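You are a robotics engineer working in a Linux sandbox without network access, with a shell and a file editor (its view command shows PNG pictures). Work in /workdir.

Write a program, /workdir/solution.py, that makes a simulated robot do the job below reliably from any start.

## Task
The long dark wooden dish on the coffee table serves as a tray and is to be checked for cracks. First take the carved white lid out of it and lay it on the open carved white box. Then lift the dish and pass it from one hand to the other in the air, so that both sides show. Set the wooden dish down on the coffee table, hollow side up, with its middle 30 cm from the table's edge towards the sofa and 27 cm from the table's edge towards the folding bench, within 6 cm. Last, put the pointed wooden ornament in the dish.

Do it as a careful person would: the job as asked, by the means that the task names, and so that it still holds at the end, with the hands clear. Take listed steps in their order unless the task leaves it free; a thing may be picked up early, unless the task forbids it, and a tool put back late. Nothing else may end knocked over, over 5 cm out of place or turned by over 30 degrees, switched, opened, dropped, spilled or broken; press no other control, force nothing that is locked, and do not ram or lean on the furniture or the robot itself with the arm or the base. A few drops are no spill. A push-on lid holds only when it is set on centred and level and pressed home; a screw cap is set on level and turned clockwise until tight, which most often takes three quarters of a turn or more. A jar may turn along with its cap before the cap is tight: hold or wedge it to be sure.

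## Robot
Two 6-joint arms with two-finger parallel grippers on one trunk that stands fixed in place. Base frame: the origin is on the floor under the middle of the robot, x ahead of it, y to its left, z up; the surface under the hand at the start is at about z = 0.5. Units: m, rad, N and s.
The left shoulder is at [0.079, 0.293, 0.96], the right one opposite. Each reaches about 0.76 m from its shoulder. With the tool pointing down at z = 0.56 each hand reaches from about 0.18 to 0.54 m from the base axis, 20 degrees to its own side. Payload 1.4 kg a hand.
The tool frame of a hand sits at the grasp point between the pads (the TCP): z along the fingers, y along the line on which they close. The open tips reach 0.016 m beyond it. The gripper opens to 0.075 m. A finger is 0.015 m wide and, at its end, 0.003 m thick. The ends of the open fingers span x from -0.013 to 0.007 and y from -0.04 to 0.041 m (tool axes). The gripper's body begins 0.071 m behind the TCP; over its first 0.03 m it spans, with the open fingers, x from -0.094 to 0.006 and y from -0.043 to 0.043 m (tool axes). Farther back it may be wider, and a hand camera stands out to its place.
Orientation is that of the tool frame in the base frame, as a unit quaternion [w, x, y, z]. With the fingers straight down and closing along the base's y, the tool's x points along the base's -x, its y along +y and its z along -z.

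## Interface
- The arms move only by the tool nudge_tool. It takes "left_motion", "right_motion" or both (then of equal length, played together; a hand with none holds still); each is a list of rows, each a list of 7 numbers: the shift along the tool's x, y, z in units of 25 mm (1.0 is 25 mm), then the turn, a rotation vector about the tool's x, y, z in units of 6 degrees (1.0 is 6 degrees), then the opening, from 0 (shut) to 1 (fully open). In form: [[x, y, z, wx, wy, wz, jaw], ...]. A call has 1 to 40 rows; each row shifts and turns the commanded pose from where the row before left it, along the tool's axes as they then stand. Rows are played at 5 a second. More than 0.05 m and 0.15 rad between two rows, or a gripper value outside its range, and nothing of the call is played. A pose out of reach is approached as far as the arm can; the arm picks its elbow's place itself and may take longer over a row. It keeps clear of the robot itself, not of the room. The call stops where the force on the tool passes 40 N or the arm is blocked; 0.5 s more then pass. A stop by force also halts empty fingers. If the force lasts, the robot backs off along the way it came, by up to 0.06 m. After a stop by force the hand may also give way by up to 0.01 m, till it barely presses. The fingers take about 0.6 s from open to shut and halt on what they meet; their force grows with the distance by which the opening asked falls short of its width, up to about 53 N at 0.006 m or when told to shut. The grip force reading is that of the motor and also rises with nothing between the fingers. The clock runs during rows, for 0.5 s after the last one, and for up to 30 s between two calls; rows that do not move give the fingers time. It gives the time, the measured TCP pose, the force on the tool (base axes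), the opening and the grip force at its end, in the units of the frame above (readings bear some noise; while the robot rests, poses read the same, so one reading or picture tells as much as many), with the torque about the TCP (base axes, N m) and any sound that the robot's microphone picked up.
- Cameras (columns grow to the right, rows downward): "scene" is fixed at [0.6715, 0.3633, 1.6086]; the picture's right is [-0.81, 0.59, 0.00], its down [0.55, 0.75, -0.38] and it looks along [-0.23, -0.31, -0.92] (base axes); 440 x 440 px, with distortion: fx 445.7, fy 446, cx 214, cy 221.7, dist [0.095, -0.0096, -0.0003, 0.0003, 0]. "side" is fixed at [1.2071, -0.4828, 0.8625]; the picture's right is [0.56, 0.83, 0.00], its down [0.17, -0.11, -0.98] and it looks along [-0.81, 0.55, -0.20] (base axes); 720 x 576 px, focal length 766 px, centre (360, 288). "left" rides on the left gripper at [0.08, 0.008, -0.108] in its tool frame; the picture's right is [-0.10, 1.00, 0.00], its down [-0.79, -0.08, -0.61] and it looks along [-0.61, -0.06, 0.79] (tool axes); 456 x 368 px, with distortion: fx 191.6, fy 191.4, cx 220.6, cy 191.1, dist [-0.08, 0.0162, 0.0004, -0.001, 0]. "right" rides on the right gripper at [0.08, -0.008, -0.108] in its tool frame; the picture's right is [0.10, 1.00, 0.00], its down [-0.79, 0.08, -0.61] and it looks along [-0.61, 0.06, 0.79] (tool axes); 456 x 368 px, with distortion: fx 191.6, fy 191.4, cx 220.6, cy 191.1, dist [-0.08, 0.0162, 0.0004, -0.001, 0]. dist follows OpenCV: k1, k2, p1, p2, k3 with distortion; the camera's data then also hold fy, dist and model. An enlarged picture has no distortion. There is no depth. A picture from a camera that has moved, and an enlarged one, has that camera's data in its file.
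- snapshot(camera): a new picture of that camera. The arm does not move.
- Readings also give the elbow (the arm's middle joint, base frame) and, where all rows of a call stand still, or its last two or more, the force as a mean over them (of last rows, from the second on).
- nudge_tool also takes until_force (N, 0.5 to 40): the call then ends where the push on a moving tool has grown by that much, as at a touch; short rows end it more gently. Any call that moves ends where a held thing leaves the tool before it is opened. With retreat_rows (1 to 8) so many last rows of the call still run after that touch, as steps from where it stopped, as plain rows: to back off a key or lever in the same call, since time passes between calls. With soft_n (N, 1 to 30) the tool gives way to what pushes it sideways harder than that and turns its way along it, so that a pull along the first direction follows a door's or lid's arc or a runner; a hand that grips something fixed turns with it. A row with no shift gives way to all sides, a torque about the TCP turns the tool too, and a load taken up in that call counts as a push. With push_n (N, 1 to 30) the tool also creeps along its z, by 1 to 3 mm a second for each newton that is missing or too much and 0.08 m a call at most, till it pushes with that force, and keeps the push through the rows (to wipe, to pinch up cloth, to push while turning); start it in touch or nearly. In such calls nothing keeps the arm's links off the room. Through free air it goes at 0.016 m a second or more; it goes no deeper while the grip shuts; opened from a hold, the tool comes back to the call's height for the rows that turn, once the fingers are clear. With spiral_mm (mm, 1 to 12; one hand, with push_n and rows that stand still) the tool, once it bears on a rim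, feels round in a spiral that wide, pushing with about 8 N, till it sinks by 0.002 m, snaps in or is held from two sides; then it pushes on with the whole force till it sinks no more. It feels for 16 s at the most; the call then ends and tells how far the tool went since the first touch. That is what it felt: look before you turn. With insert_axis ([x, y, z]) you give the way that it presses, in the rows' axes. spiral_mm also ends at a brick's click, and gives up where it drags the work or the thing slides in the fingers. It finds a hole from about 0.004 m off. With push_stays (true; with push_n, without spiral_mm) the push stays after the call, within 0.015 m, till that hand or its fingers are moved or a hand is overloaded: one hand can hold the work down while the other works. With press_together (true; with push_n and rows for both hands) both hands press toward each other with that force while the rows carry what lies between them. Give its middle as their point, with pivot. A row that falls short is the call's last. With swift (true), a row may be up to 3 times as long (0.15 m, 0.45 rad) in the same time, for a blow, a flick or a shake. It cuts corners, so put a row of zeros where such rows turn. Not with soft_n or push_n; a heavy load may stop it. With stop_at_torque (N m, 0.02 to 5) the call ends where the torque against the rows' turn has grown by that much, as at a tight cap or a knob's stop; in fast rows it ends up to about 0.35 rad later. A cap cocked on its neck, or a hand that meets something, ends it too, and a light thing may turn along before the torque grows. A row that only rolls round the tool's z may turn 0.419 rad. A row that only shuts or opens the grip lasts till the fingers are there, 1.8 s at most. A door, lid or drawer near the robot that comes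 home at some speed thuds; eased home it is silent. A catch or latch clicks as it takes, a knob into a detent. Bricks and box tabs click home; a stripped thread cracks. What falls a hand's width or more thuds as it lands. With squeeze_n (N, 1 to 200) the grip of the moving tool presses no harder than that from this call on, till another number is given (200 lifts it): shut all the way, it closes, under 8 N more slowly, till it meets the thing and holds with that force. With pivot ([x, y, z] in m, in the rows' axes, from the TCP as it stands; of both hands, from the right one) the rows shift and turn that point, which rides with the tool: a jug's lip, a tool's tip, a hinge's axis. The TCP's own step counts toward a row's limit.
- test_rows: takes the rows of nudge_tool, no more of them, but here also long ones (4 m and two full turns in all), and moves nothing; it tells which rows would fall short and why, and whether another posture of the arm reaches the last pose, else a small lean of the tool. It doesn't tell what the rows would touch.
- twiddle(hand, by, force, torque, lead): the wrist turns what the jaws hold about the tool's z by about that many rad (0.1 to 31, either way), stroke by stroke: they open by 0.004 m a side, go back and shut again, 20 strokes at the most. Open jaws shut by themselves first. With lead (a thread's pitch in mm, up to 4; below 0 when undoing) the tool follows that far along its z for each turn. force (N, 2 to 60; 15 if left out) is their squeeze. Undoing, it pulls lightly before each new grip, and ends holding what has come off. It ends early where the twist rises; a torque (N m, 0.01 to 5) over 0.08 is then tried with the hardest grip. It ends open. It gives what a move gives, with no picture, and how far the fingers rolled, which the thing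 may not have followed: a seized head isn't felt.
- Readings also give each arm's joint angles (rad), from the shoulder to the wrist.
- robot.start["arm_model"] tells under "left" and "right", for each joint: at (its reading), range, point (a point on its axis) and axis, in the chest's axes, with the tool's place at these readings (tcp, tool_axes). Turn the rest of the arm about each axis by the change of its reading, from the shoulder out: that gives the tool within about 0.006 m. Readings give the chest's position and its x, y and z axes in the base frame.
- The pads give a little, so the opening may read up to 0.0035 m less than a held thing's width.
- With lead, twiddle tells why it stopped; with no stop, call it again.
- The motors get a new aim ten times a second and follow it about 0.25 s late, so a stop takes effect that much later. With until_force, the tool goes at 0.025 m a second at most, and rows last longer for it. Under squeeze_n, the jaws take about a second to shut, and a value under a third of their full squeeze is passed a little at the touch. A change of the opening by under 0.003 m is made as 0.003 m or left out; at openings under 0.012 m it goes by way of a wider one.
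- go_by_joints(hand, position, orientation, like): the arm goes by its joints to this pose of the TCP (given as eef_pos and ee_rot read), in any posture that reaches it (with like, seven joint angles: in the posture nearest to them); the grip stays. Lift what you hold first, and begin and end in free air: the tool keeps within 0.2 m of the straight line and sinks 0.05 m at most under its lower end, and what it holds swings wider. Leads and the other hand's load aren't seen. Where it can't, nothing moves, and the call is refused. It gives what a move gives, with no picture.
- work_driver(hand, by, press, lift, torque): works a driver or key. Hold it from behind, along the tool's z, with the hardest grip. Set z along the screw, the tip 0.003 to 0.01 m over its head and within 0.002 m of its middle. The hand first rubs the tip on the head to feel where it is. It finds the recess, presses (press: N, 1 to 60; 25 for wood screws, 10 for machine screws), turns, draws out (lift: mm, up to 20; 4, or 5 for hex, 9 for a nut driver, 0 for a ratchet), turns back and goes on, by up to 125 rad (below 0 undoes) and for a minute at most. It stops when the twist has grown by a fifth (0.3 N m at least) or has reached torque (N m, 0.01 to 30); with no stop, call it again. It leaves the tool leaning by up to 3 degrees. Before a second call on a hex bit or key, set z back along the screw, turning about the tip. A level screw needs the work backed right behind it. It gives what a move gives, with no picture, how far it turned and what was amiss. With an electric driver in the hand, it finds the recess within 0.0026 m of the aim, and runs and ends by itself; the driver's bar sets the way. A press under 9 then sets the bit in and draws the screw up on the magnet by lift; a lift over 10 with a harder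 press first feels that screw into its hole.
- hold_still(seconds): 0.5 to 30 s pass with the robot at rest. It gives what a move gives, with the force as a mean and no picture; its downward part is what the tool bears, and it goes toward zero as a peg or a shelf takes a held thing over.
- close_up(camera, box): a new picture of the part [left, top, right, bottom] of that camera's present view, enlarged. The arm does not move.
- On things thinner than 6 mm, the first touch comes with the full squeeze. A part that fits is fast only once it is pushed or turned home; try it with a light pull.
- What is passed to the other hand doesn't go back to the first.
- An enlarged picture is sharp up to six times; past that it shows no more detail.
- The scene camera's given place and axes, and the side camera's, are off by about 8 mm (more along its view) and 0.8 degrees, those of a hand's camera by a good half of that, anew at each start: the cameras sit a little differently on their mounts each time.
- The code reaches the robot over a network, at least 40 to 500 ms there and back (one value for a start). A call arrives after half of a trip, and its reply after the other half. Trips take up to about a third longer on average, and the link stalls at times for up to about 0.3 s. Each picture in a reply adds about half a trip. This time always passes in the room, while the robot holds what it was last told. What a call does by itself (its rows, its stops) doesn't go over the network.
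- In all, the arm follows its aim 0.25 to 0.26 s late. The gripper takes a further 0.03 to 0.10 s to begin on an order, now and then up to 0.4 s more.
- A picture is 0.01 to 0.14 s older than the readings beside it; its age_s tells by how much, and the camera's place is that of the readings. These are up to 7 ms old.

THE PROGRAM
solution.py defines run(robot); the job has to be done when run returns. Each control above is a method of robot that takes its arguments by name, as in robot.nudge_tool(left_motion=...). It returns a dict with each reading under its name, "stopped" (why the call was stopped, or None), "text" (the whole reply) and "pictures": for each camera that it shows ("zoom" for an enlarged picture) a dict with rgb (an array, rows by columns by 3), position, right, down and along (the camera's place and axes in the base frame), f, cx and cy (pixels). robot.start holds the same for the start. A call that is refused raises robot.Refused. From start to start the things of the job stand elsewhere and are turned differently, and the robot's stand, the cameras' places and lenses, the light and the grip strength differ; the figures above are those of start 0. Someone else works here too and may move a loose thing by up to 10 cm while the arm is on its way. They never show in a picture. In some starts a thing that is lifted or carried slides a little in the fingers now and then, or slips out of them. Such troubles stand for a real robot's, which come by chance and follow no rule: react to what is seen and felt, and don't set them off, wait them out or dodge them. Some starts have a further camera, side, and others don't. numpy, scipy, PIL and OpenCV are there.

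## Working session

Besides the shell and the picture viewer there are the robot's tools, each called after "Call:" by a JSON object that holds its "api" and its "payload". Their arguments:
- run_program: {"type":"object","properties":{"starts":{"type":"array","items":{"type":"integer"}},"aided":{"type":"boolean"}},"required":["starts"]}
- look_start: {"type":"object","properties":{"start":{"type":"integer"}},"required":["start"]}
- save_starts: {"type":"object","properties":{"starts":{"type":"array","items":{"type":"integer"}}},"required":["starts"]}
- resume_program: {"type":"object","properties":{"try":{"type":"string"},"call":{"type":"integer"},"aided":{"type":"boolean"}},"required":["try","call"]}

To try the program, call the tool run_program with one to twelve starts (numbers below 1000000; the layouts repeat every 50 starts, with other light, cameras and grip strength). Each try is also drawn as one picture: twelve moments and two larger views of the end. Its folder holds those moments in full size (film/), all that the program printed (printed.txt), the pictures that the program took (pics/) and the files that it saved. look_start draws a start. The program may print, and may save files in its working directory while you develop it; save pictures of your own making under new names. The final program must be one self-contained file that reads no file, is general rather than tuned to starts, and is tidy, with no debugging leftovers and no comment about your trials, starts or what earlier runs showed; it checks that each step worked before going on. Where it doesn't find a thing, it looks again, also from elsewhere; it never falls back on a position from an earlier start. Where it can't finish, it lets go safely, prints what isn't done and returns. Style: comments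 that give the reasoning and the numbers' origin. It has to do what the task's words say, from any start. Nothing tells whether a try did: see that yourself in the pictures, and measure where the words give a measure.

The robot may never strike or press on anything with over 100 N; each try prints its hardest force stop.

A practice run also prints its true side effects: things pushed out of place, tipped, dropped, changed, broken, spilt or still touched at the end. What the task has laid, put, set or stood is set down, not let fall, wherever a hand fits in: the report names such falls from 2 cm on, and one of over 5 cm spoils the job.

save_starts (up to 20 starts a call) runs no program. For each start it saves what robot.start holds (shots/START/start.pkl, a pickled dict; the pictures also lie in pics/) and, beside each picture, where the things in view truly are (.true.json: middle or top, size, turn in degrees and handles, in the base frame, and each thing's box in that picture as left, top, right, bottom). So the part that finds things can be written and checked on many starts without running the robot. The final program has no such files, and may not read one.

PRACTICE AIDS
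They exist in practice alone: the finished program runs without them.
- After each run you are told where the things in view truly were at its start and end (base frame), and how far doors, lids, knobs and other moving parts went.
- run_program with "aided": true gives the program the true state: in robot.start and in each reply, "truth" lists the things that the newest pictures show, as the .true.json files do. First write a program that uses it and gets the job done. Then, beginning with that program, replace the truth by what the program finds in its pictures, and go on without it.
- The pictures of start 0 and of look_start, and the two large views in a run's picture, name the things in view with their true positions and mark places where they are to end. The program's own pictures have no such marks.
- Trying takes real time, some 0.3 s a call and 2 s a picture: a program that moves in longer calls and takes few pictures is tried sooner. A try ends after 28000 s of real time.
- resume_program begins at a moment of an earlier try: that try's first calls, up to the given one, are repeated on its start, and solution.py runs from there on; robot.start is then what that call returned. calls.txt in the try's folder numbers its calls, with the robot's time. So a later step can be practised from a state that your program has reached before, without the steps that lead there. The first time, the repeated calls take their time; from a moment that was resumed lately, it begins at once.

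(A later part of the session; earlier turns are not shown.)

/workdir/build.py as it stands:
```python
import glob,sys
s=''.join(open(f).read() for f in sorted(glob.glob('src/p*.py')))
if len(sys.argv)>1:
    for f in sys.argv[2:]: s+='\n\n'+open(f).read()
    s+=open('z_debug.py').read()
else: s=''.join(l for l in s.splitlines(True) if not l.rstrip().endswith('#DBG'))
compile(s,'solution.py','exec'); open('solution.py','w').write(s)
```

```bash
cd /workdir && wc -l src/*.py && ls runs | tail -5
```

```text
  105 src/p1_geometry.py
  193 src/p2_shapes.py
  327 src/p3_vision.py
   75 src/p4_linkage.py
  175 src/p5_arm.py
  202 src/p6_room.py
  259 src/p7_hands.py
  390 src/p8_job.py
 1726 total
034_start133
034_start136
034_start72
035_start133
036_start133
```

```bash
cd /workdir && cat src/p8_job.py
```

```text
# --------------------------------------------------------------------------------------
# The job.
# --------------------------------------------------------------------------------------

def lid_grip(quarter, tilt, under):
    """The tool in the lid's frame: across two edges, leaning about the line of closing,
    its tips so far under the plate."""
    R = turn(Z, 90 * quarter) @ turn(Y, -tilt) @ DOWN
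    return pose(-under * Z - R @ FINGERTIP, R)


def dish_grip(x, y, bearing, flip):
    """The tool in the dish's frame: one finger on the wall at (x, y) and one under it, both
    pointing along a bearing. `flip` tells which finger is on top."""
    slopes = [(dish_surface(x + a, y + b) - dish_surface(x - a, y - b)) / 2e-4 for a, b in 1e-4 * np.eye(2)]
    along = turn(Z, bearing) @ X
    R = axes_from(along + Z * (along[:2] @ slopes), flip * np.array([-slopes[0], -slopes[1], 1]))
    return pose((x, y, dish_surface(x, y) - DISH_WALL / 2) - R @ PAD, R)


HALF_TURN = pose(R=turn(Z, 180))  # the dish is the same both ways round
DISH_GAPS = (EMPTY, 0.016)  # its wall is 5 mm thick, and curved between flat pads
DISH_OPEN, DISH_LOOSE = 0.05, 0.022  # the fingers' gap at its ends or in the air, and near the table


def end_grips():
    """Grips on the dish's raised ends, which leave room for a hand, with their merits."""
    for end, bearing, flip in product((np.eye(4), HALF_TURN), (0, -15, 15, -30, 30), (1, -1)):
        yield 1 - abs(bearing) / 60, end @ dish_grip(-0.192, 0, bearing, flip)


def side_grips():
    """Grips on a side, clear of the feet. The nearer the middle, the less torque they bear."""
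    for x, oblique, flip in product((-0.075, -0.025, 0, 0.025, 0.075), (-30, -15, 0, 15, 30), (1, -1)):
        yield 1 - 4 * abs(x) - abs(oblique) / 300, dish_grip(x, dish_half_width(x) - 0.014, oblique - 90, flip)


def ornament_grips(upright):
    """Merit, tool pose in the ornament's frame, and the gaps that it may shut to. The flat
    faces are pinched above the ball; at the end of the arm's reach, askew by their edges.
    The narrow sides are taken where they run parallel, with the tool so far over that the
    point stays 8 mm off the hand's body."""
    for half_turn in (0, 180):
        for askew, tilt in product((0, -20, 20, -40, 40), range(0, 71, 7)) if upright else ():
            if not askew or tilt > 50:
                R = turn(Z, half_turn + askew) @ turn(Y, -tilt) @ DOWN
                yield 0.2 if askew else 1.0, pose((0.007, 0, 0.108) - R @ PAD, R), (0.025, 0.06 if askew else 0.035)
        sides = product(range(56, 76, 3), [0.084]) if upright else product(range(42, 139, 6), (0.035, 0.06, 0.08))
        for tilt, high in sides:
            R = turn(Z, half_turn + 90) @ turn(Y, -tilt) @ DOWN
            yield 0.6 - abs(high - 0.07), pose((0.005, 0, high) - R @ (PAD + 0.011 * Z), R), (0.055, 0.069)


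class Job(Hands):

    def __init__(self, robot):
        super().__init__(robot)
        self.lid_handled = self.passed = self.shown = False
        self.lid_came_from = None
        self.failures, self.chance = 0, np.random.default_rng(0)

    def choose(self, plans, complaint):
        """The best plan; after two setbacks running, any good one, to try it another way."""
        least = 0.4 if self.failures >= 2 else 1.0
        return best_of([(score * self.chance.uniform(least, 1), *plan) for score, *plan in plans], complaint)

    # ---- the lid

    def lid_on_box(self):
        """Centred within 8 mm and square within 12 degrees, it covers the opening. The box
        under it is hidden and may have shifted; that shows when the lid, lifted and laid
        again on the box as the hand sees it, comes back to the same place."""
        lid, box, before = self.room.things["lid"], self.room.things["box"], self.lid_came_from
        off = level_distance(lid, box)
        centred = off < 0.008 and abs((heading(inv(box) @ lid) + 45) % 90 - 45) < 12
        came_back = off < BOX_HALF and before is not None and level_distance(lid, before) < 0.005
        if centred or came_back:  # from now on, all that counts is that it stays there
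            self.room.things["box"] = levelled(lid, TABLE_Z + BOX_FOOT)
        return centred or came_back

    def plan_lid(self, arms, quarters):
        lid, seat = self.room.things["lid"], self.room.things["box"] @ pose(BOX_HIGH * Z)
        # Level in the dish it has 5 mm of room under its edges; anywhere else only its plug's 2 mm.
        in_dish = over_dish(apply(inv(self.room.things["dish"]), [lid[:3, 3]]))[0]
        under = 0.003 if in_dish and not self.lid_handled else 0.0
        plans = []
        for arm, quarter, tilt in product(arms, quarters, range(0, 61, 3)):
            grip = lid_grip(quarter, tilt, under)
            pick = self.comfort(arm, [lid @ grip, raised(lid @ grip, 0.08)], skip=("dish", "table", "box"))
            # The fingers have 3.5 mm to spare on each side. The arm lands within 1 mm across
            # its own plane, but only within 4 mm along it.
            outward = unit((lid[:3, 3] - arm.linkage.base) * (1, 1, 0))
            pick *= 1 - 0.8 * ((lid @ grip)[:3, 1] @ outward) ** 4
            if pick > 0 and self.clearance(arm, raised(lid @ grip, 0.012), JAW) > 0:
                for spin in range(4):
                    place = seat @ pose(R=turn(Z, 90 * spin))
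                    put = self.comfort(arm, [place @ grip, raised(place @ grip, 0.08)], skip=("box",))
                    plans.append((pick * put * (1 - abs(tilt - 24) / 100), arm, quarter, grip, place))
        return self.choose(plans, "no hand reaches both lid and box")

    def take_lid(self):
        """Returns the arm that holds the lid, and the lid's seat on the box."""
        def over(height):
            return self.room.things["lid"] @ raised(grip, height)

        arm, quarter, grip, _ = self.plan_lid(self.arms, range(4))
        arm.grip(JAW)
        self.travel(arm, raised(over(0), 0.08))
        self.register(arm, "lid", 0.045, 10 if self.lid_handled else 6, aslant=self.lid_handled)
        _, _, grip, seat = self.plan_lid([arm], [quarter])  # the arm now knows how far it has to stretch
        say("lid tilt", round(180 - lean(grip)), "lean", round(lean(self.room.things["lid"])))  #DBG
        # A finger that has landed on the 7 mm plate stands 8 mm over its underside; a lower
        # one is on the dish's wall, and may still do.
        for low_enough in (0.0045, 0.0058, 0.0065):
            arm.move(over(0.025))
            self.register(arm, "lid", 0.015, 6 if self.lid_handled else 3, aslant=self.lid_handled)
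            arm.settle(over(0.014))
            self.lid_handled = True
            arm.move(over(0), GENTLE, boldness=0.9)
            say("at lid", six(inv(over(0)) @ arm.pose), apply(inv(self.room.things["lid"]) @ arm.pose, FINGERTIP))  #DBG
            if apply(inv(self.room.things["lid"]) @ arm.pose, FINGERTIP)[2] < low_enough:
                self.take(arm, "lid", grip, (0.063, 0.0705))
                return arm, seat
            arm.relieve((arm.pose - over(0))[:3, 3])
        raise Setback("a finger keeps landing on the lid")

    def lay_lid(self):
        self.lid_came_from = None
        arm, seat = self.take_lid()
        home = arm.load.home
        arm.move(raised(arm.pose, 0.04), GENTLE)
        self.check_load(arm)
        self.travel(arm, arm.load.tool_for(raised(seat, 0.075)))  # from here the whole rim shows
        self.register(arm, "box", 0.025, 3)
        self.offset = arm.offset * (1, 1, 0)
        arm.move(arm.load.tool_for(raised(seat, 0.025)))
        self.check_load(arm)
        # Pressed on the rim, the soft arm would slide 5 mm outward and drag the box along; so
        # the plug stays 3 mm over it, and the lower fingertip 2 mm.
        tips = apply(inv(arm.load.held), [FINGERTIP + side * LID_HALF * Y for side in (1, -1)])
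        height = max(LID_PLUG + 0.003, 0.002 - tips[:, 2].min())
        say("height", round(height, 4))  #DBG
        arm.move(arm.load.tool_for(raised(seat, height + 0.007)), GENTLE)
        arm.settle(arm.load.tool_for(raised(seat, height)))
        say("at seat", six(inv(seat) @ arm.pose @ arm.load.held))  #DBG
        self.release(arm)
        self.lid_came_from = home
        arm.move(raised(arm.pose, 0.04), GENTLE)

    # ---- the dish

    def dish_goal(self):
        """30 cm from the table's edge on the sofa's side (ahead), 27 cm from the bench's (left)."""
        return apply(self.room.table, (TABLE_HALF[0] - 0.30, TABLE_HALF[1] - 0.27, 0))

    def dish_in_place(self):
        """Of the 6 cm allowed, 1.5 cm are kept for the error of measuring."""
        return level_distance(self.room.things["dish"], pose(self.dish_goal())) < 0.045

    def dish_landings(self, arm, grips):
        """Merit, grip and pose for the ways to set the dish down, best first. Its side is
        only 36 mm high, so it may come down on the far edge of its feet, which keeps the
        hand off the table."""
        things, landings = self.room.things, []
        dish = things.pop("dish")
        for yaw, shift in product(range(0, 360, 10), (0, 0.015)):
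            goal = on_table(*(self.dish_goal() + shift * Y), yaw)
            fits = min(1.0, self.room.clearance(apply(goal, DISH.corners), skip=("table",)) / 0.035)
            ways = []
            for (merit, grip), roll in product(grips, (3, 8)) if fits > 0.3 else ():
                side = np.sign(np.round(grip[1, 3], 1 if abs(grip[0, 3]) > 0.15 else 3))
                place = goal @ about(-0.037 * side * Y, turn(X, roll * side))
                tool = place @ grip
                score = self.comfort(arm, [tool, backed(tool, 0.05), raised(tool, 0.1)], DISH_LOOSE, ("table",))
                if score > 0:
                    low = self.room.clearance(*arm.body(tool, DISH_LOOSE))
                    score = min(score, fits, 0.5 + low / 0.012)
                    ways.append((score * (merit - roll / 50 - 8 * shift), grip, place))
            if ways:  # the ornament must still be within reach afterwards
                things["dish"] = goal
                later = max((plan[0] for plan in self.ornament_plans()), default=0)
                del things["dish"]
                landings += [(way[0] * np.clip(later / 0.6, 0.02, 1), *way[1:]) for way in ways]
        things["dish"] = dish
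        return sorted((way for way in landings if way[0] > 0), key=lambda way: -way[0])

    def dish_picks(self, arm, grips, gap):
        """The grips by which an arm can lift the dish from where it stands."""
        for merit, grip in grips:
            tool = self.room.things["dish"] @ grip
            score = self.comfort(arm, [tool, backed(tool, 0.06), raised(tool, 0.12)], gap, ("dish", "table"))
            if score > 0 and self.clearance(arm, tool, gap, ("dish",)) > 0:
                yield score * merit, grip

    def plan_pass(self, giver, taker):
        """The giver's grip, the dish's pose for the passing, the taker's grip, and the landing."""
        dish = self.room.things["dish"]
        first, = self.choose(self.dish_picks(giver, end_grips(), DISH_OPEN), "no end of the dish is within reach")
        meetings = []
        for x, y, z, yaw in product((0.46, 0.52, 0.58), (-0.12, -0.06, 0, 0.06, 0.12), (0.69, 0.73),
                                    range(10, 100, 10)):
            meeting = on_table(x, y, z, yaw) @ (HALF_TURN if first[0, 3] > 0 else np.eye(4))
            tool = meeting @ first
            score = self.comfort(giver, [tool, backed(tool, 0.07)], DISH_OPEN, ("dish",), Load("dish", inv(first)))
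            if score > 0.3:
                meetings.append((score * (1 - apart(meeting, dish)[0] / 2), meeting))
        plans = []
        for merit, grip, place in self.dish_landings(taker, list(side_grips()))[:40]:
            if plans and merit < max(plan[0] for plan in plans):
                break
            for (score, meeting), flipped in product(meetings, (np.eye(4), HALF_TURN)):
                tool = meeting @ flipped @ grip
                score = min(score, self.comfort(taker, [tool, backed(tool, 0.09)], DISH_OPEN, ("dish",)))
                if score > 0.2:
                    gap = self.separation(giver.body(meeting @ first, DISH_OPEN), taker.body(tool, DISH_OPEN))
                    plans.append((merit * min(score, gap / 0.05, 1), meeting, flipped @ grip, place @ flipped))
        return first, *self.choose(plans, "no way to pass the dish and set it down")

    def take_dish(self, arm, grip, gap):
        """Look from above first, against the table; then along the wall, for its height."""
        grasp = self.room.things["dish"] @ grip
        arm.grip(gap)
        rise = max(up for up in (0, 0.04, 0.08) if up == 0 or arm.ease(raised(backed(grasp, 0.08), up)) > 0.1)
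        self.travel(arm, raised(backed(grasp, 0.08), rise))
        self.register(arm, "dish", 0.045, 5)
        arm.move(backed(grasp, 0.055))
        self.register(arm, "dish", 0.025, 3)
        arm.move(backed(grasp, 0.045), GENTLE)
        arm.move(grasp, GENTLE)
        self.take(arm, "dish", grip, DISH_GAPS)
        # The pads give, so the dish droops by about 5 degrees once they bear its weight.
        pad, dish = apply(arm.pose, PAD), arm.pose @ arm.load.held
        arm.load.held = inv(arm.pose) @ about(pad, turn(np.cross(Z, dish[:3, 3] - pad), 5)) @ dish

    def lift_dish(self, arm):
        arm.move(arm.load.tool_for(raised(arm.load.home, 0.07)), 2 * GENTLE)
        self.check_load(arm)

    def land_dish(self, arm, place):
        self.carry_to(arm, raised(place, 0.045))
        self.lower(arm, 0.09, 0.008)
        side_view(self, place[:3, 3], 0.3)  #DBG
        self.release(arm, DISH_LOOSE)
        self.back_off(arm)

    def show_underside(self, arm, place):
        """Turn the dish about its length till it hangs from the hand with its underside
        leaning upward. Hanging, it cannot swivel out of the grip."""
        grip, plans = inv(arm.load.held), []
        sense = np.sign(grip[1, 3])
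        for x, y, z, yaw, angle in product((-0.05, 0), (-0.15, -0.05, 0.05), (0.2, 0.24, 0.28),
                                           range(-40, 41, 20), (110, 95, 75)):
            level = on_table(*(place[:3, 3] + (x, y, z)), heading(place) + yaw)
            tools = [level @ about(grip[:3, 3], turn(X, sense * a)) @ grip for a in np.linspace(0, angle, 5)]
            room = min(self.clearance(arm, T, arm.gap, load=arm.load) for T in tools)
            score = min(0.7, self.comfort(arm, tools, arm.gap), room / 0.07)
            plans.append((score * (angle / 110) ** 3 * (1 - z - abs(yaw) / 500), tools[0], tools[-1]))
        level, turned = best_of(plans, "no room to turn the dish")
        say("show", six(level @ arm.load.held), round(apart(level, turned)[1]))  #DBG
        self.travel(arm, level)
        arm.move(turned, BRISK)
        self.shown = True
        side_view(self, turned[:3, 3], 0.35)  #DBG
        arm.move(level, BRISK)
        self.check_load(arm)

    def pass_dish(self):
        """The right hand lifts it by an end and the left takes it over by a side."""
        giver, taker = self.right, self.left
        first, meeting, second, place = self.plan_pass(giver, taker)
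        say("dish plan", six(first), "meet", six(meeting)[[0, 1, 2, 5]], "second", six(second)[:2], "place", six(place)[:2], round(heading(place)), round(lean(place)))  #DBG
        self.take_dish(giver, first, DISH_OPEN)
        self.lift_dish(giver)
        self.carry_to(giver, meeting)
        self.room.things["dish"] = giver.pose @ giver.load.held
        self.take_dish(taker, second, DISH_OPEN)
        taker.load.home, taker.load.gap = place, DISH_LOOSE
        side_view(self, meeting[:3, 3], 0.35)  #DBG
        self.release(giver)
        self.passed = True
        self.back_off(giver)
        self.park(giver)
        del self.room.things["dish"]
        self.check_load(taker)
        self.show_underside(taker, place)
        self.land_dish(taker, place)

    def move_dish(self):
        """Put the dish right. It stays with the left hand, to which it was passed."""
        arm = self.left
        sides = [(merit / 2, half @ grip) for merit, grip in side_grips() for half in (np.eye(4), HALF_TURN)]
        grips = [*self.dish_picks(arm, end_grips(), DISH_OPEN), *self.dish_picks(arm, sides, DISH_LOOSE)]
        landings = self.dish_landings(arm, [(0.3 + merit, grip) for merit, grip in grips])
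        grip, place = self.choose(landings, "the left hand cannot reach the dish")
        self.take_dish(arm, grip, DISH_OPEN if abs(grip[0, 3]) > 0.15 else DISH_LOOSE)
        self.lift_dish(arm)
        self.land_dish(arm, place)

    # ---- the ornament

    def ornament_in_dish(self):
        own = apply(inv(self.room.things["dish"]) @ self.room.things["ornament"], ORNAMENT.corners)
        return over_dish(own[own[:, 2] < own[:, 2].min() + 0.06], 0.005).all()

    def ornament_plans(self):
        """It goes to the middle of the dish as it is, upright or lying, with its width across.
        So it stands firmly on both slopes, and if it ever fell it would stay in the dish."""
        ornament = self.room.things["ornament"]
        rest = max(ORNAMENT_RESTS, key=lambda rest: rest[2, :3] @ ornament[2, :3])
        for arm, (merit, grip, gaps) in product(self.arms, ornament_grips(rest is ORNAMENT_RESTS[0])):
            tool = ornament @ grip
            pick = self.comfort(arm, [tool, backed(tool, 0.07), raised(tool, 0.08)], skip=("ornament",))
            for yaw, askew in product((90, -90), (0, -12, 12)) if pick > 0 else ():
                place = self.room.things["dish"] @ on_table(0, 0, dish_surface(0.015, 0.035), yaw + askew) @ rest
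                tool = place @ grip
                put = self.comfort(arm, [tool, backed(tool, 0.07), backed(raised(tool, 0.03), 0.08)], skip=("ornament",))
                yield merit * min(pick, put) * (1 - abs(askew) / 60), arm, grip, gaps, place

    def put_ornament(self):
        arm, grip, gaps, place = self.choose(self.ornament_plans(), "no hand reaches both ornament and dish")
        say("ornament plan", arm.name, "tilt", round(180 - lean(grip)), gaps)  #DBG
        grasp = self.room.things["ornament"] @ grip
        arm.grip(JAW)
        self.travel(arm, backed(grasp, 0.11))
        if self.register(arm, "ornament", 0.045, 6, MIRRORED):  # from above, both ways look alike
            grip, place = MIRRORED @ grip, place @ HALF_TURN
        arm.move(backed(grasp, 0.06))
        self.register(arm, "ornament", 0.02, 3)
        arm.settle(backed(grasp, 0.05))
        arm.move(grasp, GENTLE)
        self.take(arm, "ornament", grip, gaps)
        arm.move(raised(grasp, 0.04), 2 * GENTLE)
        self.check_load(arm)
        self.travel(arm, backed(arm.load.tool_for(raised(place, 0.03)), 0.08))  # from here the dish shows
        self.register(arm, "dish", 0.025, 3)
        self.check_load(arm)
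        # The camera may hang over the dish's rising end. Then the ornament lands leaning away
        # from it and rights itself; it would take 14 degrees to topple it.
        for angle in (0, 2, 4, 6):
            tool = about(place[:3, 3], turn(arm.pose[:3, 1], angle)) @ arm.load.tool_for(place)
            if self.clearance(arm, tool, JAW) > 0.01:
                break
        say("lean", angle)  #DBG
        arm.move(raised(tool, 0.03))
        arm.settle(raised(tool, 0.02))
        self.lower(arm, 0.045, 0.005)
        side_view(self, place[:3, 3], 0.2)  #DBG
        self.release(arm)
        side_view(self, place[:3, 3], 0.2)  #DBG
        self.back_off(arm)

    # ---- the whole

    def open_steps(self):
        """What the last look at the table shows to be left, in order."""
        steps = [(self.lid_on_box(), self.lay_lid, "the lid is not on the box"),
                 (self.passed, self.pass_dish, "the dish has not been passed from hand to hand"),
                 (self.dish_in_place(), self.move_dish, "the dish is not at its place"),
                 (self.ornament_in_dish(), self.put_ornament, "the ornament is not in the dish")]
        return [(step, lack) for done, step, lack in steps if not done]

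    def work(self):
        """Look, do the first open step, look again. That checks each step, and it makes good
        whatever slipped or was moved. Three steps do the job if nothing goes amiss."""
        lacking = ["nothing could be done"]
        for rounds_left in reversed(range(16)):
            try:
                if self.failures:
                    self.free_hands()
                self.survey()
                steps = self.open_steps()
                lacking = [lack for _, lack in steps]
                if not steps or not rounds_left:
                    break
                say("STEP", steps[0][0].__name__)  #DBG
                steps[0][0]()
                self.failures = 0
            except Setback as setback:
                say("SETBACK", setback)  #DBG
                print("Setback:", setback)
                self.failures += 1
        self.let_go()
        return lacking + ["the dish has not been turned to show its underside"] * (not self.shown)


def run(robot):
    lacking = Job(robot).work()
    print("Not done: " + "; ".join(lacking) if lacking else "Done.")
```

```bash
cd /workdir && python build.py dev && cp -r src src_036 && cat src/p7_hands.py
```

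```text
# --------------------------------------------------------------------------------------
# Moving about, looking, taking and setting down with the hands.
# --------------------------------------------------------------------------------------

FINGERTIP = np.array([0.0024, 0, 0.016])  # the middle of the fingers' ends, in the tool's frame
PAD = np.array([-0.005, 0, -0.002])  # the middle of the pads' last 35 mm
EMPTY = 0.002  # fingers that shut closer than this hold nothing
# The share of its outline that must meet edges in a hand's picture. Much of the dish's
# lies against shadow; a match on clutter gets about half of this.
ENOUGH = {"lid": 0.6, "box": 0.5, "dish": 0.3, "ornament": 0.5}


class Load:
    """A thing in the fingers: its pose in the tool's frame, the gap that frees it, and
    where it can be set down if the step has to be given up."""

    def __init__(self, name, held, gap=JAW, home=None):
        self.name, self.shape, self.held, self.gap, self.home = name, SHAPES[name], held, gap, home

    def tool_for(self, T):
        return T @ inv(self.held)


def best_of(plans, complaint):
    """Of plans that begin with their score, the rest of the best one."""
    score, *plan = max(plans, key=lambda plan: plan[0], default=(-1,))
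    if score < 0:
        raise Setback(complaint)
    say("plan score", round(score, 2))  #DBG
    return plan


class Hands:
    """Both arms, and moves that keep them clear of the things on the table."""

    def __init__(self, robot):
        self.link = Link(robot)
        self.room, self.camera = Room(), FixedCamera(self.link)
        self.arms = self.right, self.left = Arm(self.link, "right"), Arm(self.link, "left")
        self.offset = np.zeros(3)  # the part of the arms' offsets that is the fixed camera's

    def comfort(self, arm, poses, gap=JAW, skip=(), load=None):
        """How well the worst of some poses suits: 1 is ample, that is 0.4 rad from the
        limits and 20 mm from things, and below 0 won't do."""
        least = min(1.0, *((arm.ease(T) - 0.03) / 0.37 for T in poses))
        for T in poses:
            if least > 0:
                least = min(least, self.clearance(arm, T, gap, skip, load) / 0.02)
        return least

    def clearance(self, arm, T, gap, skip=(), load=None):
        least = self.room.clearance(*arm.body(T, gap), skip)
        if load:  # the arm keeps itself clear of the robot's body, but not what it holds
            points = apply(T @ load.held, load.shape.corners)
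            least = min(least, self.room.clearance(points, 0.0, skip),
                        *(outside_block(points, *part).min() for part in BODY))
        return least

    @staticmethod
    def separation(one, another):
        """The gap between two bodies, each given as points and their radii."""
        distances, nearest = cKDTree(one[0]).query(another[0])
        return np.min(distances - one[1][nearest] - another[1])

    def travel(self, arm, goal):
        """Go up, across and down, no higher than it takes to pass 40 mm from everything.
        A load is carried slowly and, if the joints allow, without tilting on the way."""
        other, routes = self.right if arm is self.left else self.left, []
        beside = other.body(other.pose, other.gap)
        heights = sorted(product((0, 0.04, 0.08, 0.13, 0.19, 0.26), repeat=2), key=sum)
        # Under a load the joints' aims run 0.1 rad ahead of them, and so meet the limits sooner.
        ample = min(0.22, arm.ease(arm.pose), arm.ease(goal)) - 0.02 if arm.load else -1
        for straight, (up, down) in product((True, False) if arm.load else (False,), heights):
            a, b = raised(arm.pose, up), raised(goal, down)
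            way = arm.way(a, b, np.linspace(0, 1, 17), straight)
            ease = min(arm.ease(T) for T in way[0 if up else 1:])
            if ease > min(0.05, arm.ease(arm.pose)):
                room = min(self.clearance(arm, T, arm.gap, load=arm.load) for T in way)
                room = min(room, *(self.separation(beside, arm.body(T, arm.gap)) for T in way[::2]))
                room = room if ease > ample else min(room, 0.01 + ease / 10)
                routes.append((room - 0.01, straight, up, down, a, b))
                if room > 0.04:
                    break
        straight, up, down, a, b = best_of(routes, f"the {arm.name} arm has no free way")
        say(arm.name, "travel", straight, up, down)  #DBG
        if up:
            arm.move(a)
        arm.move(b, STEADY if arm.load else BRISK, straight)
        if down:
            arm.move(goal)

    def parking(self, arm):
        """Beside the table, where the arm hides nothing from the fixed camera."""
        side = 1 if arm is self.left else -1
        goal = pose((0.2, 0.55 * side, 0.88), turn(Z, 60 * side) @ turn(Y, 20) @ DOWN)
        return shifted(goal @ pose(R=arm.skew), arm.offset)

    def parked(self, arm):
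        return apart(arm.pose, self.parking(arm))[0] < 0.03

    def park(self, arm):
        if not self.parked(arm):
            self.travel(arm, self.parking(arm))

    def survey(self):
        """Find all things with the fixed camera. What it misses, a hand's camera looks for
        from above the table's one half and then the other."""
        for arm in self.arms:
            self.park(arm)
            arm.forget(self.offset)
        if self.room.table is None:
            for arm in self.arms:
                arm.find_camera()
            self.room.table = self.camera.find_table()
        missing = self.room.search(self.camera.look, list(SHAPES))
        for arm, side in ((self.left, 1), (self.right, -1)):
            if missing:
                over = apply(self.room.table, (-0.12, 0.2 * side, 0.35))
                self.travel(arm, pose(over, turn(Y, -8) @ DOWN))  # the table shows beside the fingers
                found, = self.sight(arm, TABLE, [self.room.table], 0.05, 3)
                if found.share > 0.3:
                    arm.is_at(self.room.table @ inv(found.T) @ arm.pose)
                missing = self.room.search(arm.look, missing)
                self.park(arm)
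                arm.forget(self.offset)
        if missing:
            raise Setback("not found: " + ", ".join(missing))

    def sight(self, arm, shape, guesses, reach, slack):
        """Fit a shape in a hand's picture, within `reach` m and `slack` degrees of each guess."""
        middle, fits = apply(guesses[0], shape.middle), []
        view = arm.look(middle, shape.radius + reach)
        if arm.load:
            view.hide(arm.load.shape, arm.pose @ arm.load.held, 4)
        towards = unit(middle - view.eye)
        for guess in guesses:
            poses = [shifted(about(middle, turn(Z, angle)) @ guess, towards * depth)
                     for angle in (-slack, 0, slack) for depth in np.linspace(-0.6, 0.6, 5) * reach]
            fits.append(settle_on(view, shape, poses, reach, max(0.0009, shape.radius / 100),
                                  (reach / 3,) * 3 + (slack / 2,) * 3, keep=20, level=False,
                                  prior=guess, pivot=arm.pose[:3, 3]))
            found = fits[-1]  #DBG
            say(arm.name, "sees", name_of(shape), six(found.T @ inv(guess))[3:], ((found.T - guess)[:3, 3] * 1000).round(1), f"{found.share:.2f}")  #DBG
            if found.share >= max(f.share for f in fits): show(view, shape, found.T, name_of(shape), guess)  #DBG
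        return fits

    def register(self, arm, name, reach, slack, or_turned=None, aslant=False):
        """Correct the arm's belief so that a thing which it sees is where it is known to be.
        If that takes more than `reach` m, it is the thing that has been moved. If it may lie
        `aslant`, any turn that is seen counts as its own. Returns whether the thing fits
        clearly better when turned as `or_turned` tells."""
        guesses = [self.room.things[name]]
        guesses += [] if or_turned is None else [guesses[0] @ or_turned]
        fits = self.sight(arm, SHAPES[name], guesses, reach, slack)
        turned = int(fits[-1].share > fits[0].share + 0.06)
        found, known = fits[turned], guesses[turned]
        known = pose(known[:3, 3], found.T[:3, :3]) if aslant else known
        truly = known @ inv(found.T) @ arm.pose
        if found.share < ENOUGH[name] or level_distance(truly, arm.pose) > reach:
            raise Setback(f"the {name} is not seen where it was")
        self.room.things[name] = known
        arm.is_at(truly)
        say("   offset", (arm.offset * 1000).round(1), "skew", six(pose(R=arm.skew))[3:])  #DBG
        return turned

    def take(self, arm, name, grip, gaps):
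        """Shut the fingers, and see by their gap that they hold the thing."""
        before = arm.opening * JAW
        arm.grip(0)
        say("gap", arm.gap, arm.reading("grip_force"))  #DBG
        if not gaps[0] < arm.gap < gaps[1]:
            arm.grip(before)
            raise Setback(f"the {arm.name} hand missed the {name}")
        arm.load = Load(name, inv(grip), before, self.room.things.pop(name))

    def check_load(self, arm):
        """See how the load lies now. It may have slid, or swivelled between the pads."""
        shape, held = arm.load.shape, arm.load.held
        if arm.gap < EMPTY:
            raise Setback(f"the {arm.load.name} has slipped out")
        guess, pad = arm.pose @ held, apply(arm.pose, PAD)
        if shape is DISH:  # the hand's own camera sees it edge on
            view = self.camera.look(apply(guess, shape.middle), shape.radius + 0.05)
            poses = [about(pad, turn(Z, angle)) @ guess for angle in range(-24, 25, 3)]
            found = settle_on(view, shape, poses, 0.035, 0.0025, (0.02, 0.02, 0.004, 1.5, 1.5, 15),
                              keep=6, prior=guess, pivot=pad)
        else:
            view = arm.look(apply(guess, shape.middle), shape.radius + 0.01)
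            play = 0.012 if shape is ORNAMENT else 0.004  # its point can slide 34 mm down the pads
            poses = [raised(arm.pose @ about(PAD, turn(Y, angle)) @ held, -slide)
                     for slide, angle in product(np.arange(0, 3 * play, 0.012), range(-16, 17, 4))]
            found = settle_on(view, shape, poses, 0.012, 0.0009, (0.004, 0.004, play, 3, 3, 3),
                              keep=16, level=False, prior=guess, pivot=pad)
        say(arm.name, "holds", six(pose(-PAD) @ inv(arm.pose) @ found.T @ inv(held) @ pose(PAD)), f"{found.share:.2f}", arm.gap)  #DBG
        show(view, shape, found.T, "held" + arm.load.name, arm.pose @ held)  #DBG
        if found.share > 0.3:
            arm.load.held = inv(arm.pose) @ found.T

    def carry_to(self, arm, T):
        """Bring the load to a pose; the second go makes up for what it slid and sagged."""
        self.travel(arm, arm.load.tool_for(T))
        self.check_load(arm)
        if arm.ease(arm.load.tool_for(T)) > 0.03:
            arm.move(arm.load.tool_for(T))

    def lower(self, arm, most, short):
        """Sink in 5 mm steps till the hand has fallen `short` m behind its aim: the load
        then rests. The arm is so soft that 10 mm mean only some 4 N; its force reading,
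        with 5 N of friction in it, could not tell that."""
        start, behind = arm.pose, 0.0
        while behind < short:
            before = arm.pose[2, 3]
            if start[2, 3] - before > most or arm.gap < EMPTY:
                raise Setback(f"the {arm.load.name} does not come to rest")
            arm.move(raised(start, before - start[2, 3] - 0.005), GENTLE, boldness=0.8)
            behind = max(0.0, behind + 0.004 - (before - arm.pose[2, 3]))
            say("   lower", round(arm.pose[2, 3], 4), round(behind, 4), arm.reading("wrist_force"))  #DBG
        arm.relieve(behind * Z)

    def release(self, arm, gap=None):
        """Open by a little first, so that the thing settles while the pads still guide it."""
        load, arm.load = arm.load, None
        self.room.things[load.name] = arm.pose @ load.held
        arm.grip(arm.gap + 0.005)
        arm.grip(gap or load.gap)

    def back_off(self, arm):
        """Draw the fingers out along their length, as far as the joints allow up to 70 mm."""
        least = min(0.03, arm.ease(arm.pose))
        for by in (0.07, 0.05, 0.03):
            if arm.ease(backed(arm.pose, by)) > least:
                return arm.move(backed(arm.pose, by), GENTLE)

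    def free_hands(self):
        """After a setback: empty hands withdraw, and a load goes back to a safe place."""
        for arm in self.arms:
            if arm.load:
                arm.grip(0)
                arm.load = arm.load if arm.gap > EMPTY else None
        for arm in sorted(self.arms, key=lambda arm: arm.load is not None):
            if arm.load:
                self.room.things.pop(arm.load.name, None)  # offered to the other hand, it counts among them
                self.carry_to(arm, raised(arm.load.home, 0.045))
                self.lower(arm, 0.09, 0.008)
                self.release(arm)
            if not self.parked(arm):
                self.back_off(arm)
                self.park(arm)

    def let_go(self):
        """The last resort: what is still held is lowered straight down till it rests."""
        for arm in self.arms:
            with suppress(Setback):
                if arm.load:
                    self.lower(arm, 0.4, 0.008)
                    self.release(arm)
                    self.back_off(arm)
```

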